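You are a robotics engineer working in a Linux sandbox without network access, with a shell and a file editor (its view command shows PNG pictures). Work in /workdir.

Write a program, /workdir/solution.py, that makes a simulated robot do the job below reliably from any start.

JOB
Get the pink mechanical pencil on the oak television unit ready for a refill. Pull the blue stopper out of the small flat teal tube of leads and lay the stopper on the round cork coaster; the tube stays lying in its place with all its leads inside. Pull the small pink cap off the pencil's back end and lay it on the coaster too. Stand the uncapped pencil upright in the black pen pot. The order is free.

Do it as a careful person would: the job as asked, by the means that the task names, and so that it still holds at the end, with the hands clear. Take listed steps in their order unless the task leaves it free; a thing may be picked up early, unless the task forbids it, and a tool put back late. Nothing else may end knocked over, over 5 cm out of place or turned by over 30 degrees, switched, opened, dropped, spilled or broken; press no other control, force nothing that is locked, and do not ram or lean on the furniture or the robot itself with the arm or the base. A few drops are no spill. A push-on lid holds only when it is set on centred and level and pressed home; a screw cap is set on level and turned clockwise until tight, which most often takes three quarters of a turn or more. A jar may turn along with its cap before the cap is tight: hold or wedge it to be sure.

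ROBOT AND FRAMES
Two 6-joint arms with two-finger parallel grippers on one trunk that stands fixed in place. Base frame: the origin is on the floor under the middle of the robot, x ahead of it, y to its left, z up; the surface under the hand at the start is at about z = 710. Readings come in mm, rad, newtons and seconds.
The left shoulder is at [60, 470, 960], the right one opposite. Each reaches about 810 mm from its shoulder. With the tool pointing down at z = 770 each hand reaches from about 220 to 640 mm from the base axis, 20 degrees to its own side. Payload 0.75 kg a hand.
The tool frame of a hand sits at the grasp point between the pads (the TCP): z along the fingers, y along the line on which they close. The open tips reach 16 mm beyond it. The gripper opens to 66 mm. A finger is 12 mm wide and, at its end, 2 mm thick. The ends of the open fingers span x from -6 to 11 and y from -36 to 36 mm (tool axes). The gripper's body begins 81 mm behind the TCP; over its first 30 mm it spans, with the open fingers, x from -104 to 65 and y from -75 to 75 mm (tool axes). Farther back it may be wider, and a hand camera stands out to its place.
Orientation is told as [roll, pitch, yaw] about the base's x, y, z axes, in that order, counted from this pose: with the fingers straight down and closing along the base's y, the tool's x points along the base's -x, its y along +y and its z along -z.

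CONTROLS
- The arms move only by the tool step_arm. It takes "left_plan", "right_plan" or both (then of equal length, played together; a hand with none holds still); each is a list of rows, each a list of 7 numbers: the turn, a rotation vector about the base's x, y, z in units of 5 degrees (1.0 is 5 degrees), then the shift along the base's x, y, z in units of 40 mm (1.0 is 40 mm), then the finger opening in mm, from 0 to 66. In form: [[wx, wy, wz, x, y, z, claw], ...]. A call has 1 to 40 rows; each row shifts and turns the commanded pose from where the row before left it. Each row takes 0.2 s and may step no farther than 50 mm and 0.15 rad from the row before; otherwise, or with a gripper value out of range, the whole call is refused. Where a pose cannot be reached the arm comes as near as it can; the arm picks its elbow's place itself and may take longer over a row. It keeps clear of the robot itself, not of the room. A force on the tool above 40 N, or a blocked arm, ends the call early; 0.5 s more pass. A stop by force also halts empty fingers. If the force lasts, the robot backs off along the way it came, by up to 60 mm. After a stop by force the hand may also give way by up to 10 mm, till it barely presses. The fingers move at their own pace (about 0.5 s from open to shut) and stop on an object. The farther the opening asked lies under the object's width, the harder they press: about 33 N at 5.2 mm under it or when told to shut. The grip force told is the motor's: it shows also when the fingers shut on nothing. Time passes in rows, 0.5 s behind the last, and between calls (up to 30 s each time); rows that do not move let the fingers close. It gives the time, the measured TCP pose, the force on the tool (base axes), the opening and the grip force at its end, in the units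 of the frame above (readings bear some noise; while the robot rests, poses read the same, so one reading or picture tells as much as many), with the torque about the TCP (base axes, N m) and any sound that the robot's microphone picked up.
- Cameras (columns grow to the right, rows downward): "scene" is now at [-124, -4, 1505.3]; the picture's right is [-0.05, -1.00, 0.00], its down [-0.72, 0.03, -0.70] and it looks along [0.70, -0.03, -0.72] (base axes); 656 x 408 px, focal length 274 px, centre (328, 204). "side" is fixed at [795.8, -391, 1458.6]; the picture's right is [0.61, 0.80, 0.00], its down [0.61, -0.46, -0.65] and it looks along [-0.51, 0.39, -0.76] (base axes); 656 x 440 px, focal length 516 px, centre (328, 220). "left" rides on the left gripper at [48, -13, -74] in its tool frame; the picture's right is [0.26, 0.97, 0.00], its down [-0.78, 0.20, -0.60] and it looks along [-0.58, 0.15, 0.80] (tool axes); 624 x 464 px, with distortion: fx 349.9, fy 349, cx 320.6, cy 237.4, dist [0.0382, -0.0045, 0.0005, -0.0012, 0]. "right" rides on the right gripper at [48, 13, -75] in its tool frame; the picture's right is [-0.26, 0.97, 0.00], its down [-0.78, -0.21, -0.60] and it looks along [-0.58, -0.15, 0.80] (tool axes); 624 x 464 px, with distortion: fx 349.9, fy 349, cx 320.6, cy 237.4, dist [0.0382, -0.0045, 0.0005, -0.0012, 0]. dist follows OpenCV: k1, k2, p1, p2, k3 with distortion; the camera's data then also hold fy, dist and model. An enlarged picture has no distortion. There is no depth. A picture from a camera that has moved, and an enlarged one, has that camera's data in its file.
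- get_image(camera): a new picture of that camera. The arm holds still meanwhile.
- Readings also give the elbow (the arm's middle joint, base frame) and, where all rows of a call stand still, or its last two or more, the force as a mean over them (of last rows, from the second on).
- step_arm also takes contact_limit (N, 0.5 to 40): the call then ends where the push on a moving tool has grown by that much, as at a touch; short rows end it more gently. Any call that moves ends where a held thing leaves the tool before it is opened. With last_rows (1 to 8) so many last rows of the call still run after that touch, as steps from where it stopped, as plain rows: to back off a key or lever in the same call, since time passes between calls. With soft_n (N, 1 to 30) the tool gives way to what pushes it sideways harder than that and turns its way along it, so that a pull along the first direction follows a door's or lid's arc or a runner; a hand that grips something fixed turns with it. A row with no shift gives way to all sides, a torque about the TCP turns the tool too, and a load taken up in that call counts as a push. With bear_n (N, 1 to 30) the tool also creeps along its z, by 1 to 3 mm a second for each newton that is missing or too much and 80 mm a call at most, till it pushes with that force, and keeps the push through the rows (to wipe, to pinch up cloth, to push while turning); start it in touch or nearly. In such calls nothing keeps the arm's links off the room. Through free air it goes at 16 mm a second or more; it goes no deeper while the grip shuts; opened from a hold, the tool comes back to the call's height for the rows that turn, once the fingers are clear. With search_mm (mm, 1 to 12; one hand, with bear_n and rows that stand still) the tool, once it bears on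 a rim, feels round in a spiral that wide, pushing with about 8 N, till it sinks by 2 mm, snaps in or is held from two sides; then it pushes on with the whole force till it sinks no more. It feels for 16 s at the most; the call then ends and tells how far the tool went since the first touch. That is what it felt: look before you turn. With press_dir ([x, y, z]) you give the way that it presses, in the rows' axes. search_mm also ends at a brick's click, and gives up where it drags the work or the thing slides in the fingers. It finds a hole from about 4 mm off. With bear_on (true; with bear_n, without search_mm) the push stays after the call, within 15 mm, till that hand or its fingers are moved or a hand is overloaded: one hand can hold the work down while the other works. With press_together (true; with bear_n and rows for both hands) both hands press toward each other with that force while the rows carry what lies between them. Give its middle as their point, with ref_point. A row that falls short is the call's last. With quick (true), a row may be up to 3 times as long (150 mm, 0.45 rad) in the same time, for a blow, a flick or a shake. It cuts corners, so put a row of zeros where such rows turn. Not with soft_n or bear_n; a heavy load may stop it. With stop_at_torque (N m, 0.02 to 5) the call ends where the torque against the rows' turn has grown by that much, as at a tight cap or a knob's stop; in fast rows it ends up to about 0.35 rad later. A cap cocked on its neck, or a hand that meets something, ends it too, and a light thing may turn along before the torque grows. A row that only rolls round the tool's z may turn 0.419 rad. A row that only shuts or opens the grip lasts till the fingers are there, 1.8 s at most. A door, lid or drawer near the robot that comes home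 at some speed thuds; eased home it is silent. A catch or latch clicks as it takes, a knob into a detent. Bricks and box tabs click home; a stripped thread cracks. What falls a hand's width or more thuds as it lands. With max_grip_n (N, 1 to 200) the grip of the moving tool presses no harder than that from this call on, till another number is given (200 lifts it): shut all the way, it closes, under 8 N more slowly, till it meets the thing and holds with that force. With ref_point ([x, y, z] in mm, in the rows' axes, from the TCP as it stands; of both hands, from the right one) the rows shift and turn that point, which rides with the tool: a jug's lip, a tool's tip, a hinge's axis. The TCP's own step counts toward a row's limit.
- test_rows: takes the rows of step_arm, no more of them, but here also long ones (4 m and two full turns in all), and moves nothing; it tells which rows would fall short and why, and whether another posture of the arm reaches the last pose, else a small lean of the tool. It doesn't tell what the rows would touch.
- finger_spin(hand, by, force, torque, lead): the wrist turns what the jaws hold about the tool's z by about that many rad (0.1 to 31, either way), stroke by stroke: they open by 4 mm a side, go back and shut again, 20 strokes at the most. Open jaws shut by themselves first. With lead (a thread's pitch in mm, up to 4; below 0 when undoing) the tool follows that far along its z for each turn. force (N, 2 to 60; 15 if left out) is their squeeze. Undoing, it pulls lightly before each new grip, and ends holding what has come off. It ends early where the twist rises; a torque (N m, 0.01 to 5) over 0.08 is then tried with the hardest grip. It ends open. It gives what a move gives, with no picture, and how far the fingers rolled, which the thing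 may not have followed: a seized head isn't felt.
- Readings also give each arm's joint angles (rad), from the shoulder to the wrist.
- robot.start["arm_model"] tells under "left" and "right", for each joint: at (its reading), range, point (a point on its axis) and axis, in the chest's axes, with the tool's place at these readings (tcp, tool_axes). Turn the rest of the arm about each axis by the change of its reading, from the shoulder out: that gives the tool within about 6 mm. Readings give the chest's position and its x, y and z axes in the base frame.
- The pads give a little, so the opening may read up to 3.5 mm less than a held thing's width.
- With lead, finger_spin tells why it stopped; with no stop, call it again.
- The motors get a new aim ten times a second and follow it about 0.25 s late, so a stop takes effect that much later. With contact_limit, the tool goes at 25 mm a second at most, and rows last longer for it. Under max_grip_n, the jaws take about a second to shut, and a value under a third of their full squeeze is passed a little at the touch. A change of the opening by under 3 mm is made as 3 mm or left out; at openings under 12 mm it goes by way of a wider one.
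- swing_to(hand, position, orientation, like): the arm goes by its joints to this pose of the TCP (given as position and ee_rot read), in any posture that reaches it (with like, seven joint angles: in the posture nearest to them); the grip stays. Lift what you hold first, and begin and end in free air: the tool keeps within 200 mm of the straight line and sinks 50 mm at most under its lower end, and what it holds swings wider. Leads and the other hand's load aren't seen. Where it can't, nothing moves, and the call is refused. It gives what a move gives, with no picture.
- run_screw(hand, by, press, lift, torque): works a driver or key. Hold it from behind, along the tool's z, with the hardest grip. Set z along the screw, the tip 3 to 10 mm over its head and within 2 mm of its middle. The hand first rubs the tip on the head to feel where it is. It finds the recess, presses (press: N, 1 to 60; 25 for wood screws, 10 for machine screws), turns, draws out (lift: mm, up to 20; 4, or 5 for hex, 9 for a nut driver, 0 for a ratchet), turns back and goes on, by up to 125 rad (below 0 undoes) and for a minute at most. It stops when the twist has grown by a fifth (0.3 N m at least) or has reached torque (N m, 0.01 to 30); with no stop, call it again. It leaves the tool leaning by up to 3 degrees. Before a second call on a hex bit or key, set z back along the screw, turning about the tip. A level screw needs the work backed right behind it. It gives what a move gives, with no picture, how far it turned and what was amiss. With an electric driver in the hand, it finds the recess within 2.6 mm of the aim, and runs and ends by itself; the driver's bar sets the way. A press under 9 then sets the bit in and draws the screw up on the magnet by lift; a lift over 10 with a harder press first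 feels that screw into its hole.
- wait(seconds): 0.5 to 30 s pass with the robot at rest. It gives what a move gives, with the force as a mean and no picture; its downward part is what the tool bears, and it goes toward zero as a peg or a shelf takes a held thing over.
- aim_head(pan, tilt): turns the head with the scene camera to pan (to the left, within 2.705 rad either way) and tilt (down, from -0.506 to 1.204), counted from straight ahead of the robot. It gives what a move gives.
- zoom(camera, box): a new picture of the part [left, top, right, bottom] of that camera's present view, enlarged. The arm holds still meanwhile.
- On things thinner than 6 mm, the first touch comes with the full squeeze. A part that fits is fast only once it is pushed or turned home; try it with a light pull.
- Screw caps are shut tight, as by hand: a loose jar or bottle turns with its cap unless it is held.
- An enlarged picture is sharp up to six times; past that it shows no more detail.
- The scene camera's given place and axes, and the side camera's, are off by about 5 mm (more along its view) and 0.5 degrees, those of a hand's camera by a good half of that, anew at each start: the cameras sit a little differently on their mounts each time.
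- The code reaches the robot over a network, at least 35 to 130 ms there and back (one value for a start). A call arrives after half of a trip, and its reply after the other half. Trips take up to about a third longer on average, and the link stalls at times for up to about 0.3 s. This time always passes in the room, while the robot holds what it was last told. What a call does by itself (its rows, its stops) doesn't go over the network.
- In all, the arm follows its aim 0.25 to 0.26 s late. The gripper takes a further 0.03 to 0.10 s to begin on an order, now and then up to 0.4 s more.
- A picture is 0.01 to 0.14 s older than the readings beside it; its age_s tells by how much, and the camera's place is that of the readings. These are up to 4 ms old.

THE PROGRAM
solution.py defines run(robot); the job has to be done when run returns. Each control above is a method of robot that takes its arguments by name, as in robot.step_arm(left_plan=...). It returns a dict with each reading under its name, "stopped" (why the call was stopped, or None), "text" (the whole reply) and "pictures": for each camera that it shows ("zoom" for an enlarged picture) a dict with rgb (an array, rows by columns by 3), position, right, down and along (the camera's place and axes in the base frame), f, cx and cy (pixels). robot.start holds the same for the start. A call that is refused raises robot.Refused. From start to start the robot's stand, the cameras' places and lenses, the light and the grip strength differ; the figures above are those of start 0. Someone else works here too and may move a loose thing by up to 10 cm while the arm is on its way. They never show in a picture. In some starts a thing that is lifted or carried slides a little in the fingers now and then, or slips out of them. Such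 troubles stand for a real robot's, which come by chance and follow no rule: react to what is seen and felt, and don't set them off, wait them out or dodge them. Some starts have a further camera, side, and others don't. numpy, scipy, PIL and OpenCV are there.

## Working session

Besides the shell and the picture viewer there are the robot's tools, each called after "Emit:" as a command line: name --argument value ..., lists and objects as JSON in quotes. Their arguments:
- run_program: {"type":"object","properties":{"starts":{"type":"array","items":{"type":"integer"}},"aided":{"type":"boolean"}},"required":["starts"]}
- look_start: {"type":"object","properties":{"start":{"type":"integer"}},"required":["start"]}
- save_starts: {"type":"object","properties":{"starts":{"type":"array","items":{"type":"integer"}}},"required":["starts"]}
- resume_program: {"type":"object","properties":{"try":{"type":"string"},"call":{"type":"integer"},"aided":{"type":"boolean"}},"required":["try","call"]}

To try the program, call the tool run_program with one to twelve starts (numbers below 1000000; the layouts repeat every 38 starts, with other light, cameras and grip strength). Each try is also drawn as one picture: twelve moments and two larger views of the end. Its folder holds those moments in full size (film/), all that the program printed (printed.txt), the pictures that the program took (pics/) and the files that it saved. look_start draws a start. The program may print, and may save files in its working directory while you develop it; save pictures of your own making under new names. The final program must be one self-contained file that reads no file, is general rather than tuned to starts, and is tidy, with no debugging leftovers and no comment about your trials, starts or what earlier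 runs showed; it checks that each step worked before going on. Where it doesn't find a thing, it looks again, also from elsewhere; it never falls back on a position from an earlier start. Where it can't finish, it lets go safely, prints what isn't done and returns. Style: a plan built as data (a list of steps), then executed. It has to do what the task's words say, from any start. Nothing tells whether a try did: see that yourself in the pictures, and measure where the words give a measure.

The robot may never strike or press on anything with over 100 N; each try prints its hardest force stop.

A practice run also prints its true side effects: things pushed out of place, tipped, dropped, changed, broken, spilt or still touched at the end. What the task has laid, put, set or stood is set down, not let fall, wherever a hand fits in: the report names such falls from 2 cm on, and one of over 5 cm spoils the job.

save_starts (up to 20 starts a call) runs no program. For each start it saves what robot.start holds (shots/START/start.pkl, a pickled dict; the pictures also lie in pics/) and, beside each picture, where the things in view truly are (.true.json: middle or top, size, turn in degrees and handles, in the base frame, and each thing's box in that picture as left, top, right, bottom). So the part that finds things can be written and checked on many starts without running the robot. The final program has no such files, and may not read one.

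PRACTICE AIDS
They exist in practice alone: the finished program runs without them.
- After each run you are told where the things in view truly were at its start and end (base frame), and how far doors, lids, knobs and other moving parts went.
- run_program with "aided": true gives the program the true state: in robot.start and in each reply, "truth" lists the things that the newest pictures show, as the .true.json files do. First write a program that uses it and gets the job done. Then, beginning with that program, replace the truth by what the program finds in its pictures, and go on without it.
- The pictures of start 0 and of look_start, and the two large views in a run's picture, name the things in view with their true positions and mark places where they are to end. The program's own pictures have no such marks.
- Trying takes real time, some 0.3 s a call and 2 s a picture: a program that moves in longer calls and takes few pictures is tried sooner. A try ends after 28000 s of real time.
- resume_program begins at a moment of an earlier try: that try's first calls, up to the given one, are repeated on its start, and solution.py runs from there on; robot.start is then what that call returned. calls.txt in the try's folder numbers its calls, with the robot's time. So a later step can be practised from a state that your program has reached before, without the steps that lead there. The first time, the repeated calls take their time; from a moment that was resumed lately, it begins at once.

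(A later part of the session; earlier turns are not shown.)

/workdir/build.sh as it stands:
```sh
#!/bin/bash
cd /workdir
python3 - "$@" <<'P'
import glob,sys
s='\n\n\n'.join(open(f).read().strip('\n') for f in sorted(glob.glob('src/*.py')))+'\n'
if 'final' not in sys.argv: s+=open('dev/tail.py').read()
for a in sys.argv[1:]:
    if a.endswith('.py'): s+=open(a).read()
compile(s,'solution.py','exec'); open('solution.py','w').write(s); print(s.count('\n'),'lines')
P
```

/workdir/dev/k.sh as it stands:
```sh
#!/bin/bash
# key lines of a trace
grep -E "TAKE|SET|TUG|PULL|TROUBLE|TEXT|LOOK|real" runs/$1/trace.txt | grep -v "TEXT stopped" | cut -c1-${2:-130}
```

```bash
cd /workdir && ./build.sh final >/dev/null && diff solution.py dev/final_v2.py && echo "final build restored"; dev/k.sh 123_start79 120; n=$(grep -n TROUBLE runs/123_start79/trace.txt | head -1 | cut -d: -f1); sed -n "$((n-42)),$((n))p" runs/123_start79/trace.txt | cut -c1-190
```

```text
final build restored
#7 LOOK left (380, 110, 0)
#13 LOOK right (380, 110, 0)
#23 TAKE left lead tube (482.6,134.2,710.0,-179.5°) x-12 f180 l21 [-80. 104. 127.  45.  57. 193.]
#52 SET left lead tube (452.6,124.2,710.0,-139.5°) [-90. 112. 110.  44.  93. 122.]
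#64 TAKE left lead tube (454.1,124.2,710.0,-140.0°) x-24 f0 l21 [ -57.  121.   90.  -39.  112. -115.]
#81 TAKE right lead tube (453.5,123.8,710.0,-139.5°) x39 f180 l34 [ 107.  127.   87.  -43.   48. -242.]
#118 TROUBLE the fingers can't be lined up on the lead tube
#131 TAKE left lead tube (452.6,125.0,710.0,-139.7°) x-24 f0 l21 [ -57.  119.   94.  -39.  110. -114.]
#148 TAKE right lead tube (452.2,124.9,710.0,-139.3°) x39 f180 l34 [ 106.  126.   91.  -39.   45. -245.]
#180 PULL lead tube 0.13 0.96
#189 TEXT heard: pop
#201 SET right stopper (420.0,80.0,710.0,-150.0°) [ 109.  122.   97.  -56.   52. -212.]
#215 real 1070 s, cpu 31
#81 claw l [18. 14. 10.  0.  0.] -> 11.2 27.5 (471.9,139.8,714.1,-139.7°)
#81 TAKE right lead tube (453.5,123.8,710.0,-139.5°) x39 f180 l34 [ 107.  127.   87.  -43.   48. -242.]
#82    r n12 F (452.3,-164.5,909.4,-66.1°) miss [-1.6  1.3 -8.9] [-0.8  1.8  0.2]° sag [ -9  18 -14  26  31 -27] w19 F [-5 -5 -4] o 66.0 ('other', '(471.8,139.8,714.1,-139.6°)', array([11, -
#83    r n11 F (418.3,99.3,836.8,41.0°) miss [-5.5  0.9 -3.2] [-1.  -0.3 -0.2]° sag [  5  24 -15   0  46  -1] w19 F [ 1  2 -1] o 66.0 ('other', '(471.8,139.9,714.2,-139.6°)', array([ 7, -4, 
#84    r n1 F (423.3,100.0,824.5,40.2°) miss [-0.5  1.6  1.2] [ 0.4 -0.  -0.1]° sag [  6  24 -17  -1  43   7] w19 F [ 5 10  0] o 66.0 ('other', '(471.8,139.8,714.2,-139.6°)', array([ 6, -3, 
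#86 claw r [66.] -> 66.0 0.1 (423.4,99.9,824.3,40.2°)
#87    r n3 F (422.6,97.3,798.8,40.7°) miss [-1.1 -1.8 -0. ] [-0.  -0.   0.3]° sag [ 6 15  1 -2 33  4] w19 F [ -9 -16   0] o 66.0 ('other', '(471.8,139.8,714.2,-139.6°)', array([ 4, -3,  2])
#88    r n3 F (423.8,98.8,773.1,40.6°) miss [ 0.   0.4 -0.2] [-0.2  0.1 -0. ]° sag [ 6 19 -6  4 43 -1] w19 F [-5 -9  0] o 66.0 ('other', '(471.8,139.8,714.2,-139.6°)', array([ 5, -3,  3]), 1
#89 align cc 0.58
#89 learn r [-1.5  5.2  8.5] [-1.8 -3.8  0.7]° sd [0.6 0.8 0.4]
#89 locate 0.87 (453.6,126.0,710.0,-138.4°) moved (-1.5,-1.6,0.0,1.1°)
#90    r n3 F (425.7,102.2,757.7,42.4°) miss [1.7 0.6 2.2] [ 0.4 -0.2  0.1]° sag [ 3 15 -4  4 35 -3] w19 F [-3 -5 -1] o 66.0 ('other', '(471.7,139.8,714.2,-139.6°)', array([ 4, -3,  4]), 11.
#91    r n2 F (424.8,99.5,738.2,41.6°) miss [ 0.4 -0.7 -0.1] [-0.2  0.  -0.1]° sag [ 3 16 -6  3 40 -2] w19 F [ -6 -12   2] o 66.0 ('other', '(471.7,139.8,714.2,-139.6°)', array([ 4, -2,  3])
#92 align cc 0.70
#92 learn r [ 4.4 -3.5 -6.6] [ 1.7  3.5 -0.9]° sd [0.3 0.6 0.5]
#92 locate 0.83 (451.7,125.5,710.0,-138.4°) moved (1.7,-0.8,0.0,0.0°)
#93 claw r [30.] -> 30.1 0.1 (427.9,96.3,733.9,39.5°)
#94    r n2 F (420.1,99.0,719.5,41.8°) miss [-2.5 -0.6 -1.8] [-0.1  0.4  0.3]° sag [  3  15   0  18  38 -17] w19 F [ -5 -11   2] o 30.1 ('other', '(471.7,139.8,714.2,-139.6°)', array([ 4, -2
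#95    r n1 F (423.8,101.4,718.7,41.4°) miss [1.3 1.8 5.4] [ 0.4 -0.3 -0.1]° sag [  4   7  -2  14  39 -13] w19 F [1 2 1] o 30.1 ('other', '(471.7,139.8,714.2,-139.6°)', array([ 3, -1,  2]), 
#96    r n1 F (424.1,101.6,718.6,41.6°) miss [1.5 2.  5.3] [ 0.5 -0.7 -0.1]° sag [ 5  1 -1 -4 35  3] w19 F [ 5 12  4] o 30.1 ('other', '(471.6,140.1,714.1,-139.6°)', array([ 3, -2,  2]), 11.
#97    r n1 F (423.9,101.3,718.6,41.7°) miss [1.4 1.7 5.3] [ 0.3 -0.2  0.2]° sag [ 4 -6 -3  4 36 -9] w19 F [ -6 -10   5] o 29.8 ('other', '(471.6,139.9,714.1,-139.6°)', array([ 2, -1,  4]), 
#98 locate 0.71 (451.8,126.3,710.0,-138.4°) moved (-0.6,-0.6,0.0,0.0°)
#99    r n1 F (423.4,99.1,721.0,41.7°) miss [ 0.8 -1.3 -6.3] [-0.4  0.  -0. ]° sag [  2  24  -7  13  38 -15] w24 F [ -5 -10  -1] o 30.1 ('other', '(471.5,139.9,714.2,-139.6°)', array([3, 0, 
#100    r n1 F (423.2,100.1,728.8,41.4°) miss [ 0.6 -0.3  1.5] [ 0.  -0.1 -0.2]° sag [ 2 21 -6  8 40 -8] w24 F [-1 -2 -1] o 30.1 ('other', '(471.5,139.9,714.2,-139.6°)', array([ 2, -1,  4]),
#101    r n1 F (421.8,100.5,720.5,41.4°) miss [-0.8  0.1 -0.8] [ 0.2  0.2 -0. ]° sag [ 2 21 -4 13 38 -8] w24 F [-2 -6 -1] o 30.1 ('other', '(471.5,139.9,714.2,-139.6°)', array([ 2, -1,  2]),
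#102    r n1 F (424.2,102.6,718.5,42.0°) miss [1.6 2.2 5.2] [ 0.3 -0.5  0.3]° sag [  2  15  -8  11  38 -13] w24 F [-2 -2  1] o 30.1 ('other', '(471.5,140.0,714.1,-139.6°)', array([ 2, -1,  3
#103    r n1 F (424.3,102.7,718.4,41.8°) miss [1.7 2.2 5.1] [ 0.5 -0.5  0.3]° sag [  1  10 -10   8  35 -15] w24 F [-3 -6  4] o 30.1 ('other', '(471.4,140.1,714.1,-139.6°)', array([1, 0, 3]),
#104    r n1 F (424.5,102.5,718.5,41.4°) miss [1.9 2.1 5.2] [ 0.7 -0.5 -0. ]° sag [ 1  3 -9 -1 27 -7] w24 F [10 17  0] o 30.1 ('other', '(471.4,140.1,714.1,-139.6°)', array([0, 0, 3]), 11.2)
#105 locate 0.72 (451.7,126.4,710.0,-138.4°) moved (0.0,-0.1,0.0,0.0°)
#106    r n1 F (423.7,99.3,728.3,41.7°) miss [ 1.2 -1.2  1. ] [-0.2 -0.4 -0.2]° sag [ 2 19  0 -3 40  2] w23 F [-3 -6 -1] o 30.1 ('other', '(471.3,140.2,713.9,-139.6°)', array([ 1, -1,  4]), 
#107    r n1 F (422.4,102.0,722.5,41.5°) miss [-0.1  1.5  1.2] [0.2 0.  0.1]° sag [ 3 19 -3  2 39 -2] w23 F [ 0 -1  0] o 30.1 ('other', '(471.3,140.2,714.0,-139.6°)', array([ 1, -1,  4]), 11
#108    r n1 F (423.0,102.6,718.6,41.5°) miss [0.5 2.1 5.3] [ 0.5 -0.3  0. ]° sag [ 4 11 -3 -2 37  2] w23 F [-3 -5  1] o 30.1 ('other', '(471.3,140.2,713.9,-139.6°)', array([0, 0, 4]), 11.2)
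#109    r n1 F (422.8,103.0,718.4,41.8°) miss [0.2 2.5 5.1] [ 0.5 -0.   0.5]° sag [  3   4  -4  13  35 -18] w23 F [ -9 -15   5] o 30.1 ('other', '(471.2,140.2,713.9,-139.6°)', array([0, 1, 3
#110    r n1 F (423.1,103.0,718.5,41.6°) miss [0.6 2.5 5.2] [ 0.4 -0.6 -0. ]° sag [ 6 -2 -5 -1 34 -5] w23 F [-4 -4  8] o 29.8 ('other', '(471.2,140.3,713.9,-139.6°)', array([0, 0, 3]), 11.2)
#111 locate 0.71 (451.5,126.3,710.0,-138.4°) moved (0.2,-0.0,0.0,0.0°)
#112    r n1 F (422.2,99.6,720.5,41.6°) miss [-0.2 -0.8 -6.8] [-0.2  0.2 -0. ]° sag [  2  28 -10   3  37  -2] w28 F [10 17 -6] o 30.1 ('other', '(471.1,140.2,713.9,-139.6°)', array([0, 1, 3]
#113    r n1 F (422.0,99.6,729.9,41.6°) miss [-0.4 -0.7  2.6] [ 0.  -0.2 -0.1]° sag [ 3 19  0 -5 36  7] w28 F [ 3  7 -3] o 30.1 ('other', '(471.1,140.2,713.9,-139.6°)', array([0, 0, 4]), 11.
#114    r n1 F (422.1,102.5,721.4,41.4°) miss [-0.3  2.2  0.1] [ 0.2  0.2 -0. ]° sag [  4  23 -12   6  40   0] w26 F [-4 -7  1] o 30.1 ('other', '(471.1,140.2,713.9,-139.6°)', array([0, 0, 4
#115    r n1 F (423.0,102.6,718.3,42.1°) miss [0.6 2.2 5. ] [ 0.2 -0.3  0.5]° sag [  4  17 -15  10  42 -14] w26 F [-1  3  4] o 30.1 ('other', '(471.0,140.3,713.9,-139.6°)', array([0, 0, 2]),
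#116    r n1 F (423.6,102.9,718.3,41.5°) miss [1.2 2.5 5. ] [ 0.6 -0.4  0.1]° sag [  4  11 -15   5  35 -10] w26 F [2 5 2] o 30.1 ('other', '(471.0,140.3,713.9,-139.6°)', array([-1,  0,  4]),
#117    r n1 F (423.5,102.7,718.2,41.8°) miss [1.1 2.3 4.9] [ 0.5 -0.3  0.3]° sag [  4   5 -17   7  32 -16] w26 F [1 3 5] o 29.8 ('other', '(471.0,140.3,713.9,-139.6°)', array([0, 0, 4]), 11
#118 locate 0.71 (451.3,126.2,710.0,-138.4°) moved (0.3,-0.1,0.0,0.0°)
#118 TROUBLE the fingers can't be lined up on the lead tube
```

```bash
cd /workdir && cmp solution.py dev/final_v2.py && wc -l solution.py && ls | head -50
```

```text
1260 solution.py
build.sh
dev
pics
runs
shots
solution.py
src
start0
```

Emit:
run_program --starts '[82,83,84,85,86,87]'

```text
start 82: the program ran to its end; ended at 778 s after 510 calls; force stops 0; side effects: none; picture: runs/124_start82/film.png
truly, at the start (base frame, mm): lead tube middle [515.0, 120.0, 713.0], turned -90.0 degrees; pink pencil button middle [569.0, -129.0, 715.0], slid to -0.0 (shut 0.0, open 3.0); mechanical pencil middle [570.0, -61.0, 716.0], turned 0.0 degrees; pen pot middle [690.0, -150.0, 759.0], turned -90.0 degrees; lead tube cap middle [480.0, 120.0, 713.0], turned -90.0 degrees; fine pencil lead middle [514.0, 118.0, 712.0], turned -90.0 degrees; fine pencil lead middle [516.0, 118.0, 712.0], turned -90.0 degrees; coaster middle [660.0, 50.0, 713.0], turned -90.0 degrees
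truly, at the end (base frame, mm): lead tube middle [514.0, 121.0, 713.0], turned -90.0 degrees; pink pencil button middle [655.0, -151.0, 842.0], slid to -0.0 (shut 0.0, open 3.0); mechanical pencil middle [664.0, -150.0, 774.0], turned 106.0 degrees; pen pot middle [691.0, -150.0, 759.0], turned -90.0 degrees
truly, parts that move: pink pencil button slides from 0 (shut) to 3 (open) mm: -0 at the start, -0 to -0 on the way, -0 at the end; wood door turns from 0 (shut) to 100 (open) degrees: 0 at the start, 0 to 0 on the way, 0 at the end
Done.

start 83: the program ran to its end; ended at 748 s after 479 calls; force stops 0; side effects: none; picture: runs/124_start83/film.png
truly, at the start (base frame, mm): lead tube middle [465.0, 120.0, 713.0], turned -90.0 degrees; pink pencil button middle [519.0, -129.0, 715.0], slid to -0.0 (shut 0.0, open 3.0); mechanical pencil middle [520.0, -61.0, 716.0], turned 0.0 degrees; pen pot middle [640.0, -150.0, 759.0], turned -90.0 degrees; lead tube cap middle [430.0, 120.0, 713.0], turned -90.0 degrees; pencil cap middle [519.0, -133.0, 715.0], turned 0.0 degrees; coaster middle [610.0, 50.0, 713.0], turned -90.0 degrees
truly, at the end (base frame, mm): lead tube middle [465.0, 119.0, 713.0], turned -90.0 degrees; pink pencil button middle [607.0, -152.0, 842.0], slid to -0.0 (shut 0.0, open 3.0); mechanical pencil middle [614.0, -149.0, 774.0], turned 164.0 degrees; pen pot middle [640.0, -150.0, 759.0], turned -90.0 degrees
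truly, parts that move: pink pencil button slides from 0 (shut) to 3 (open) mm: -0 at the start, -0 to -0 on the way, -0 at the end; wood door turns from 0 (shut) to 100 (open) degrees: 0 at the start, 0 to 0 on the way, 0 at the end
Done.

start 84: the program ran to its end; ended at 727 s after 468 calls; force stops 0; side effects: none; picture: runs/124_start84/film.png
truly, at the start (base frame, mm): lead tube middle [415.0, 120.0, 713.0], turned -90.0 degrees; pink pencil button middle [469.0, -129.0, 715.0], slid to -0.0 (shut 0.0, open 3.0); mechanical pencil middle [470.0, -61.0, 716.0], turned 0.0 degrees; pen pot middle [590.0, -150.0, 759.0], turned -90.0 degrees; lead tube cap middle [380.0, 120.0, 713.0], turned -90.0 degrees; pencil cap middle [469.0, -133.0, 715.0], turned 0.0 degrees; coaster middle [560.0, 50.0, 713.0], turned -90.0 degrees
truly, at the end (base frame, mm): lead tube middle [415.0, 120.0, 713.0], turned -90.0 degrees; pink pencil button middle [555.0, -144.0, 842.0], slid to -0.0 (shut 0.0, open 3.0); mechanical pencil middle [565.0, -144.0, 774.0], turned 37.0 degrees; pen pot middle [590.0, -150.0, 759.0], turned -90.0 degrees
truly, parts that move: pink pencil button slides from 0 (shut) to 3 (open) mm: -0 at the start, -0 to -0 on the way, -0 at the end
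Done.

start 85: the program ran to its end; ended at 782 s after 490 calls; force stops 0; side effects: none; picture: runs/124_start85/film.png
truly, at the start (base frame, mm): lead tube middle [465.0, 170.0, 713.0], turned -90.0 degrees; pink pencil button middle [519.0, -79.0, 715.0], slid to -0.0 (shut 0.0, open 3.0); mechanical pencil middle [520.0, -11.0, 716.0], turned 0.0 degrees; pen pot middle [640.0, -100.0, 759.0], turned -90.0 degrees; lead tube cap middle [430.0, 170.0, 713.0], turned -90.0 degrees
truly, at the end (base frame, mm): lead tube middle [466.0, 169.0, 713.0], turned -92.0 degrees; pink pencil button middle [604.0, -103.0, 841.0], slid to -0.0 (shut 0.0, open 3.0); mechanical pencil middle [614.0, -99.0, 774.0], turned 65.0 degrees; pen pot middle [640.0, -100.0, 759.0], turned -90.0 degrees; fine pencil lead middle [468.0, 171.0, 712.0], turned -91.0 degrees; fine pencil lead middle [468.0, 170.0, 712.0], turned -91.0 degrees; fine pencil lead middle [468.0, 169.0, 712.0], turned -91.0 degrees; fine pencil lead middle [468.0, 168.0, 712.0], turned -91.0 degrees; fine pencil lead middle [468.0, 168.0, 712.0], turned -91.0 degrees; fine pencil lead middle [468.0, 167.0, 712.0], turned -91.0 degrees
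truly, parts that move: pink pencil button slides from 0 (shut) to 3 (open) mm: -0 at the start, -0 to -0 on the way, -0 at the end; wood door turns from 0 (shut) to 100 (open) degrees: 0 at the start, 0 to 0 on the way, 0 at the end
Done.

start 86: the program ran to its end; ended at 832 s after 523 calls; force stops 0; side effects: none; picture: runs/124_start86/film.png
truly, at the start (base frame, mm): lead tube middle [515.0, 120.0, 713.0], turned -90.0 degrees; pink pencil button middle [569.0, -129.0, 715.0], slid to -0.0 (shut 0.0, open 3.0); mechanical pencil middle [570.0, -61.0, 716.0], turned 0.0 degrees; pen pot middle [690.0, -150.0, 759.0], turned -90.0 degrees; lead tube cap middle [480.0, 120.0, 713.0], turned -90.0 degrees; coaster middle [660.0, 50.0, 713.0], turned -90.0 degrees
truly, at the end (base frame, mm): lead tube middle [515.0, 121.0, 713.0], turned -90.0 degrees; pink pencil button middle [654.0, -151.0, 841.0], slid to -0.0 (shut 0.0, open 3.0); mechanical pencil middle [664.0, -149.0, 774.0], turned 103.0 degrees; pen pot middle [691.0, -150.0, 759.0], turned -90.0 degrees
truly, parts that move: pink pencil button slides from 0 (shut) to 3 (open) mm: -0 at the start, -0 to -0 on the way, -0 at the end; wood door turns from 0 (shut) to 100 (open) degrees: 0 at the start, 0 to 0 on the way, 0 at the end
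Trying to pull the cap off the pencil: the fingers can't be lined up on the pencil
Done.

start 87: the program ran to its end; ended at 684 s after 424 calls; force stops 0; side effects: none; picture: runs/124_start87/film.png
truly, at the start (base frame, mm): lead tube middle [465.0, 120.0, 713.0], turned -90.0 degrees; pink pencil button middle [519.0, -129.0, 715.0], slid to -0.0 (shut 0.0, open 3.0); mechanical pencil middle [520.0, -61.0, 716.0], turned 0.0 degrees; pen pot middle [640.0, -150.0, 759.0], turned -90.0 degrees; pencil cap middle [519.0, -133.0, 715.0], turned 0.0 degrees; lead tube cap middle [430.0, 120.0, 713.0], turned -90.0 degrees; coaster middle [610.0, 50.0, 713.0], turned -90.0 degrees
truly, at the end (base frame, mm): lead tube middle [465.0, 120.0, 713.0], turned -90.0 degrees; pink pencil button middle [604.0, -151.0, 841.0], slid to -0.0 (shut 0.0, open 3.0); mechanical pencil middle [614.0, -148.0, 774.0], turned 64.0 degrees; pen pot middle [640.0, -150.0, 759.0], turned -90.0 degrees
truly, parts that move: pink pencil button slides from 0 (shut) to 3 (open) mm: -0 at the start, -0 to -0 on the way, -0 at the end; wood door turns from 0 (shut) to 100 (open) degrees: 0 at the start, 0 to 0 on the way, 0 at the end
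Done.
```

```bash
cd /workdir && A=":465,120:610,50:640,-150"; B=":415,120:560,50:590,-150"; C=":465,170:610,100:640,-100"; D=":515,120:660,50:690,-150"; python3 dev/ends.py 124_start82$D 124_start83$A 124_start84$B 124_start85$C 124_start86$D 124_start87$A; ls runs/124_start82; cat dev/ends.py
```

```text
calls.txt
film
film.png
pics
printed.txt
solution.py
import sys, glob, json, cv2, numpy as np
def crop(run, pt, half):
    best=None
    for j in sorted(glob.glob(f'runs/{run}/pics/*_zoom.json'))[-4:]:
        c=json.load(open(j)); im=cv2.imread(j[:-5]+'.png')
        p=np.array(pt)-c['position']; z=p@c['along']; u=c['cx']+c['f']*(p@c['right'])/z; v=c['cy']+c['f']*(p@c['down'])/z
        m=min(u,v,im.shape[1]-u,im.shape[0]-v)
        if best is None or m>best[0]: best=(m,im,u,v,c['f']/z)
    m,im,u,v,s=best
    k=200/(2*half*s); M=np.float32([[k,0,100-k*u],[0,k,100-k*v]])
    return (255*(cv2.warpAffine(im,M,(200,200),flags=cv2.INTER_CUBIC)/255.)**0.7).astype(np.uint8)
cols=[]
for a in sys.argv[1:]:
    run,*pts=a.split(':'); pts=[list(map(float,p.split(','))) for p in pts] or [[465,120],[610,50],[640,-150]]
    ims=[crop(run,(*pts[0],713),50),crop(run,(*pts[1],716),62),crop(run,(*pts[2],775),85)]
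    cv2.putText(ims[0],run.split('start')[1],(4,16),0,.55,(255,255,255),1); cols.append(np.vstack(ims))
cv2.imwrite('dev/ends.png',np.hstack(cols))
```

View /workdir/dev/ends.png

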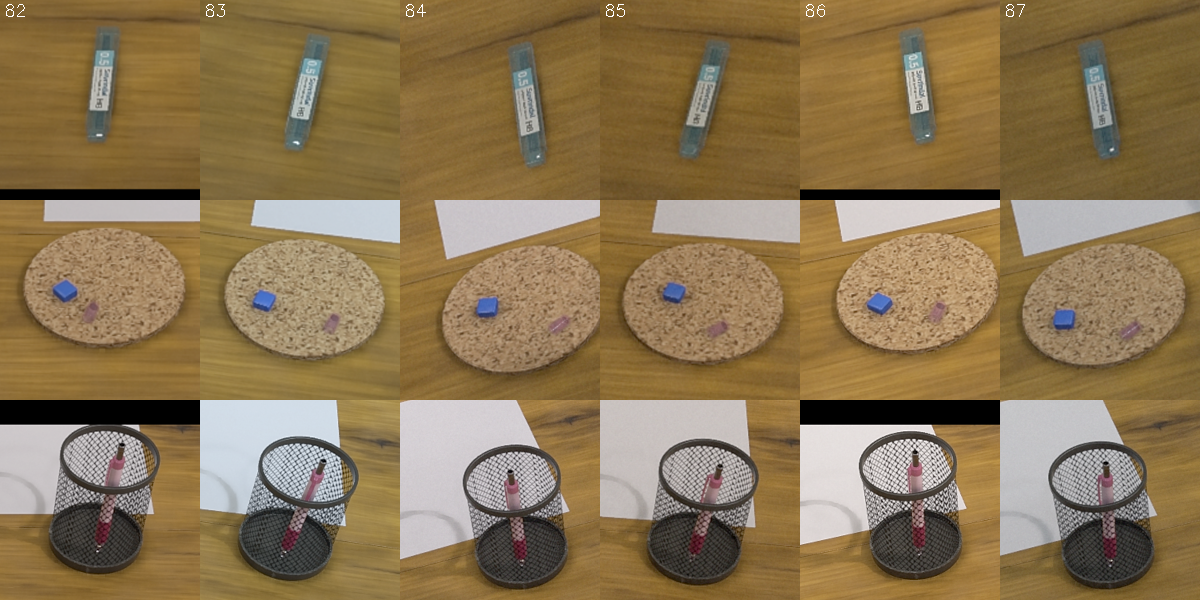

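View /workdir/runs/124_start86/film.png

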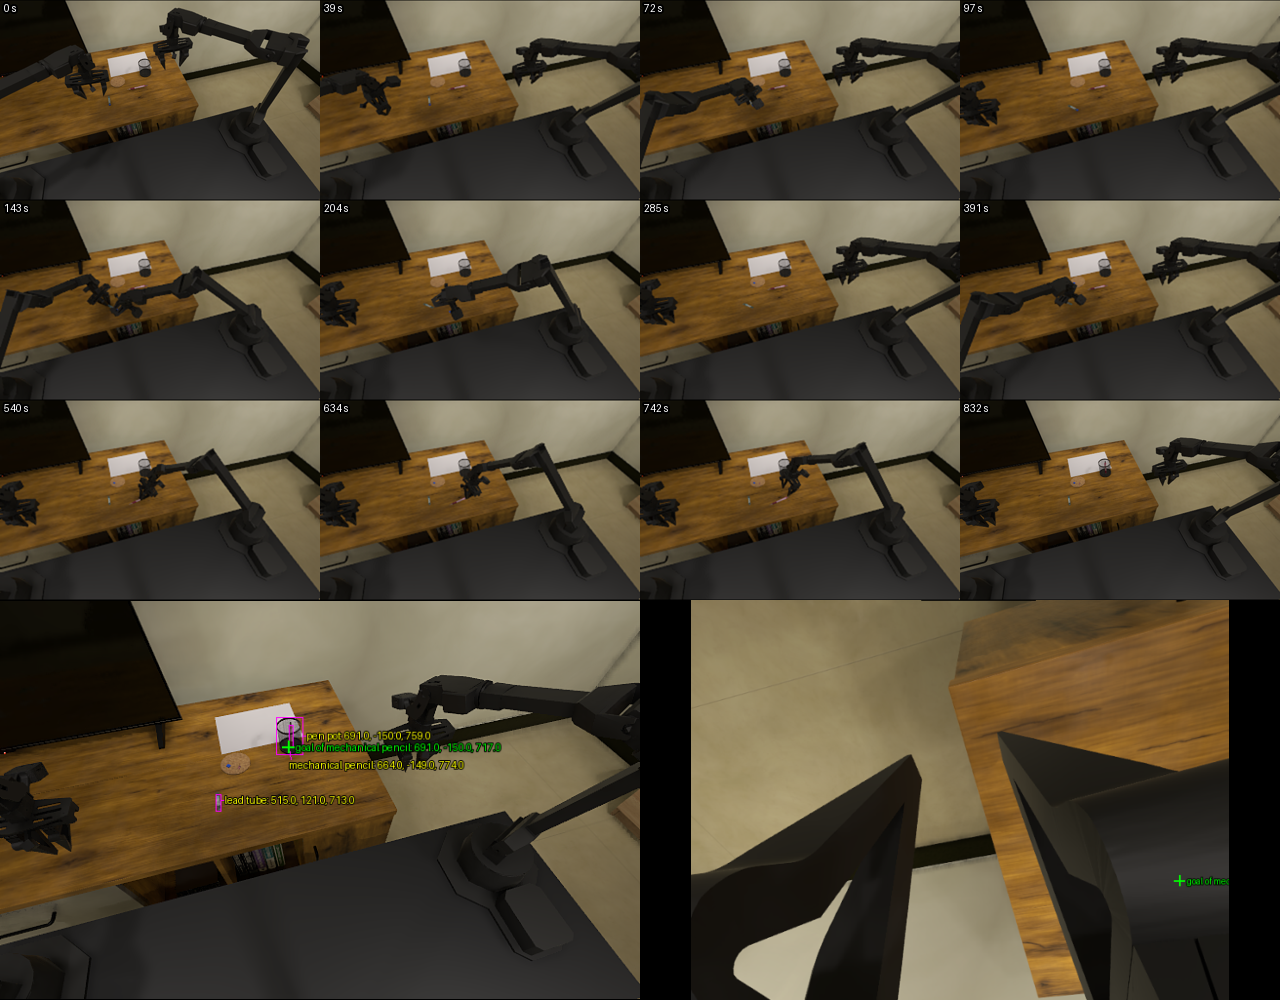

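```bash
cd /workdir && cmp solution.py dev/final_v2.py && cmp solution.py runs/124_start87/solution.py && echo same; for s in 76 77 78 79 80 81; do echo "$s: $(cat runs/122_start$s/printed.txt | tr '\n' '|')"; done; for s in 82 83 84 85 86 87; do echo "$s: $(cat runs/124_start$s/printed.txt | tr '\n' '|')"; done; grep -nE "open\(|truth|imwrite|pickle|np\.load|np\.save|start [0-9]|trial|debug|TODO" solution.py; grep -n "^import\|^from\|print(" solution.py; tail -110 solution.py
```

```text
same
76: Done.|
77: Done.|
78: Done.|
79: Trying to pull the stopper out of the tube: stopped in row 5 (right hand): the force on the tool passed its limit at 40 N (the readings are from after the stop); the commanded pose is now the measured one|Done.|
80: Done.|
81: Done.|
82: Done.|
83: Done.|
84: Done.|
85: Done.|
86: Trying to pull the cap off the pencil: the fingers can't be lined up on the pencil|Done.|
87: Done.|
7:from collections import Counter
8:from contextlib import suppress
9:from dataclasses import dataclass
10:from itertools import product
12:import cv2
13:import numpy as np
14:from scipy.spatial.transform import Rotation
1089:                    print(f"Clearing the {arm.side} hand: {trouble}")
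1246:            print(f"Trying to {step.words}: {trouble}")
1257:        print(f"Giving up: {trouble}")
1260:    print("Not done, or not seen to be done: " + "; ".join(undone) if undone else "Done.")
    def is_uncapped(self, body):
        return not self.capped[body]

    def lay_on_coaster(self, cap):
        self.carry(cap, *self.coaster_spots(cap))

    def is_on_coaster(self, cap):
        return distance(self.poses[cap], self.poses[COASTER]) < 43

    def tip_up(self, tube):
        """Raises the tube's mouth, with its other end kept low, and lays it down again."""
        spots = spots_round(self.poses[tube], 20, 20, np.arange(-2, 3) * 15 * DEG)
        shifted, turned = offsets(spots, self.poses[tube])
        costs = shifted / 40 + turned + crowding(balls_of(tube), spots, self.posts(tube))
        arm, grip, held, spot = self.carrying(tube, spots @ TIPPED, costs, tube.carry_at)
        self.take(arm, tube, grip, held)
        arm.glide(shift(z=LIFT) @ arm.tips)
        self.check_held(arm)
        arm.glide(spot @ arm.load.held)
        self.check_held(arm)
        self.take_back(arm)

    def has_leads_inside(self, tube):
        return not self.leads_out

    def put_back(self, tube):
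        spots = spots_round(self.tube_home, 12, 4, np.arange(-4, 5) * 5 * DEG)
        shifted, turned = offsets(spots, self.tube_home)
        self.carry(tube, spots, shifted / 2 + turned / (3 * DEG))

    def is_in_place(self, tube):
        if self.tube_home is None:
            return True
        (shifted,), (turned,) = offsets(self.poses[tube][None], self.tube_home)
        return shifted < 8 and turned < 10 * DEG

    def stand_in_pot(self, pencil):
        spots = np.array([self.poses[POT] @ about_z(turn) @ UPRIGHT for turn in ALL_ROUND])
        arm, grip, held, spot = self.carrying(pencil, spots, np.zeros(len(spots)), (50,))
        self.take(arm, pencil, grip, held)
        self.travel(arm, shift(z=POT.height + 20) @ spot @ arm.load.held)
        self.check_held(arm)
        self.check_unmoved()
        self.potted, self.poses[pencil] = True, spot @ inverse(UPRIGHT) @ PROPPED
        arm.glide(shift(z=50) @ spot @ arm.load.held)
        arm.settle(shift(z=13) @ self.poses[pencil] @ arm.load.held, 2.0)
        arm.feel_down(21)
        self.release(arm)

    def is_in_pot(self, pencil):
        return self.poses[pencil][2, 0] > 0.5


# ---------------------------------------------------------------- the plan

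@dataclass(frozen=True)
class Step:
    words: str
    things: tuple               # what has to be in sight; the step works on the first
    do: object
    is_done: object
    uncapped: Thing = None      # the body whose cap has to be off first
    tries: int = 8

    def in_sight(self, job):
        return all(thing in job.poses for thing in self.things)

    def holds(self, job):
        return self.in_sight(job) and self.is_done(job, self.things[0])

    def is_due(self, job):
        ready = self.uncapped is None or not job.capped.get(self.uncapped, True)
        return ready and self.in_sight(job) and not self.holds(job)


PLAN = [
    Step("pull the stopper out of the tube", (TUBE, COASTER), Job.uncap, Job.is_uncapped),
    Step("lay the stopper on the coaster", (STOPPER, COASTER), Job.lay_on_coaster, Job.is_on_coaster, TUBE),
    Step("have all leads inside the tube", (TUBE,), Job.tip_up, Job.has_leads_inside, TUBE, tries=2),
    Step("leave the tube lying in its place", (TUBE,), Job.put_back, Job.is_in_place),
    Step("pull the cap off the pencil", (PENCIL, COASTER), Job.uncap, Job.is_uncapped),
    Step("lay the cap on the coaster", (CAP, COASTER), Job.lay_on_coaster, Job.is_on_coaster, PENCIL),
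    Step("stand the pencil in the pot", (PENCIL, POT), Job.stand_in_pot, Job.is_in_pot, PENCIL),
]


def execute(plan, job):
    """Always works on the first step that the latest look shows to be due."""
    tries = Counter()
    while due := [step for step in plan if tries[step] < step.tries and step.is_due(job)]:
        step = due[0]
        tries[step] += 1
        try:
            step.do(job, step.things[0])
        except Trouble as trouble:
            print(f"Trying to {step.words}: {trouble}")
        job.clear_hands()
        job.survey()


def run(robot):
    job = Job(robot)
    try:
        job.get_ready()
        execute(PLAN, job)
    except (Trouble, robot.Refused) as trouble:
        print(f"Giving up: {trouble}")
        job.clear_hands()
    undone = [step.words for step in PLAN if not step.holds(job)]
    print("Not done, or not seen to be done: " + "; ".join(undone) if undone else "Done.")
```

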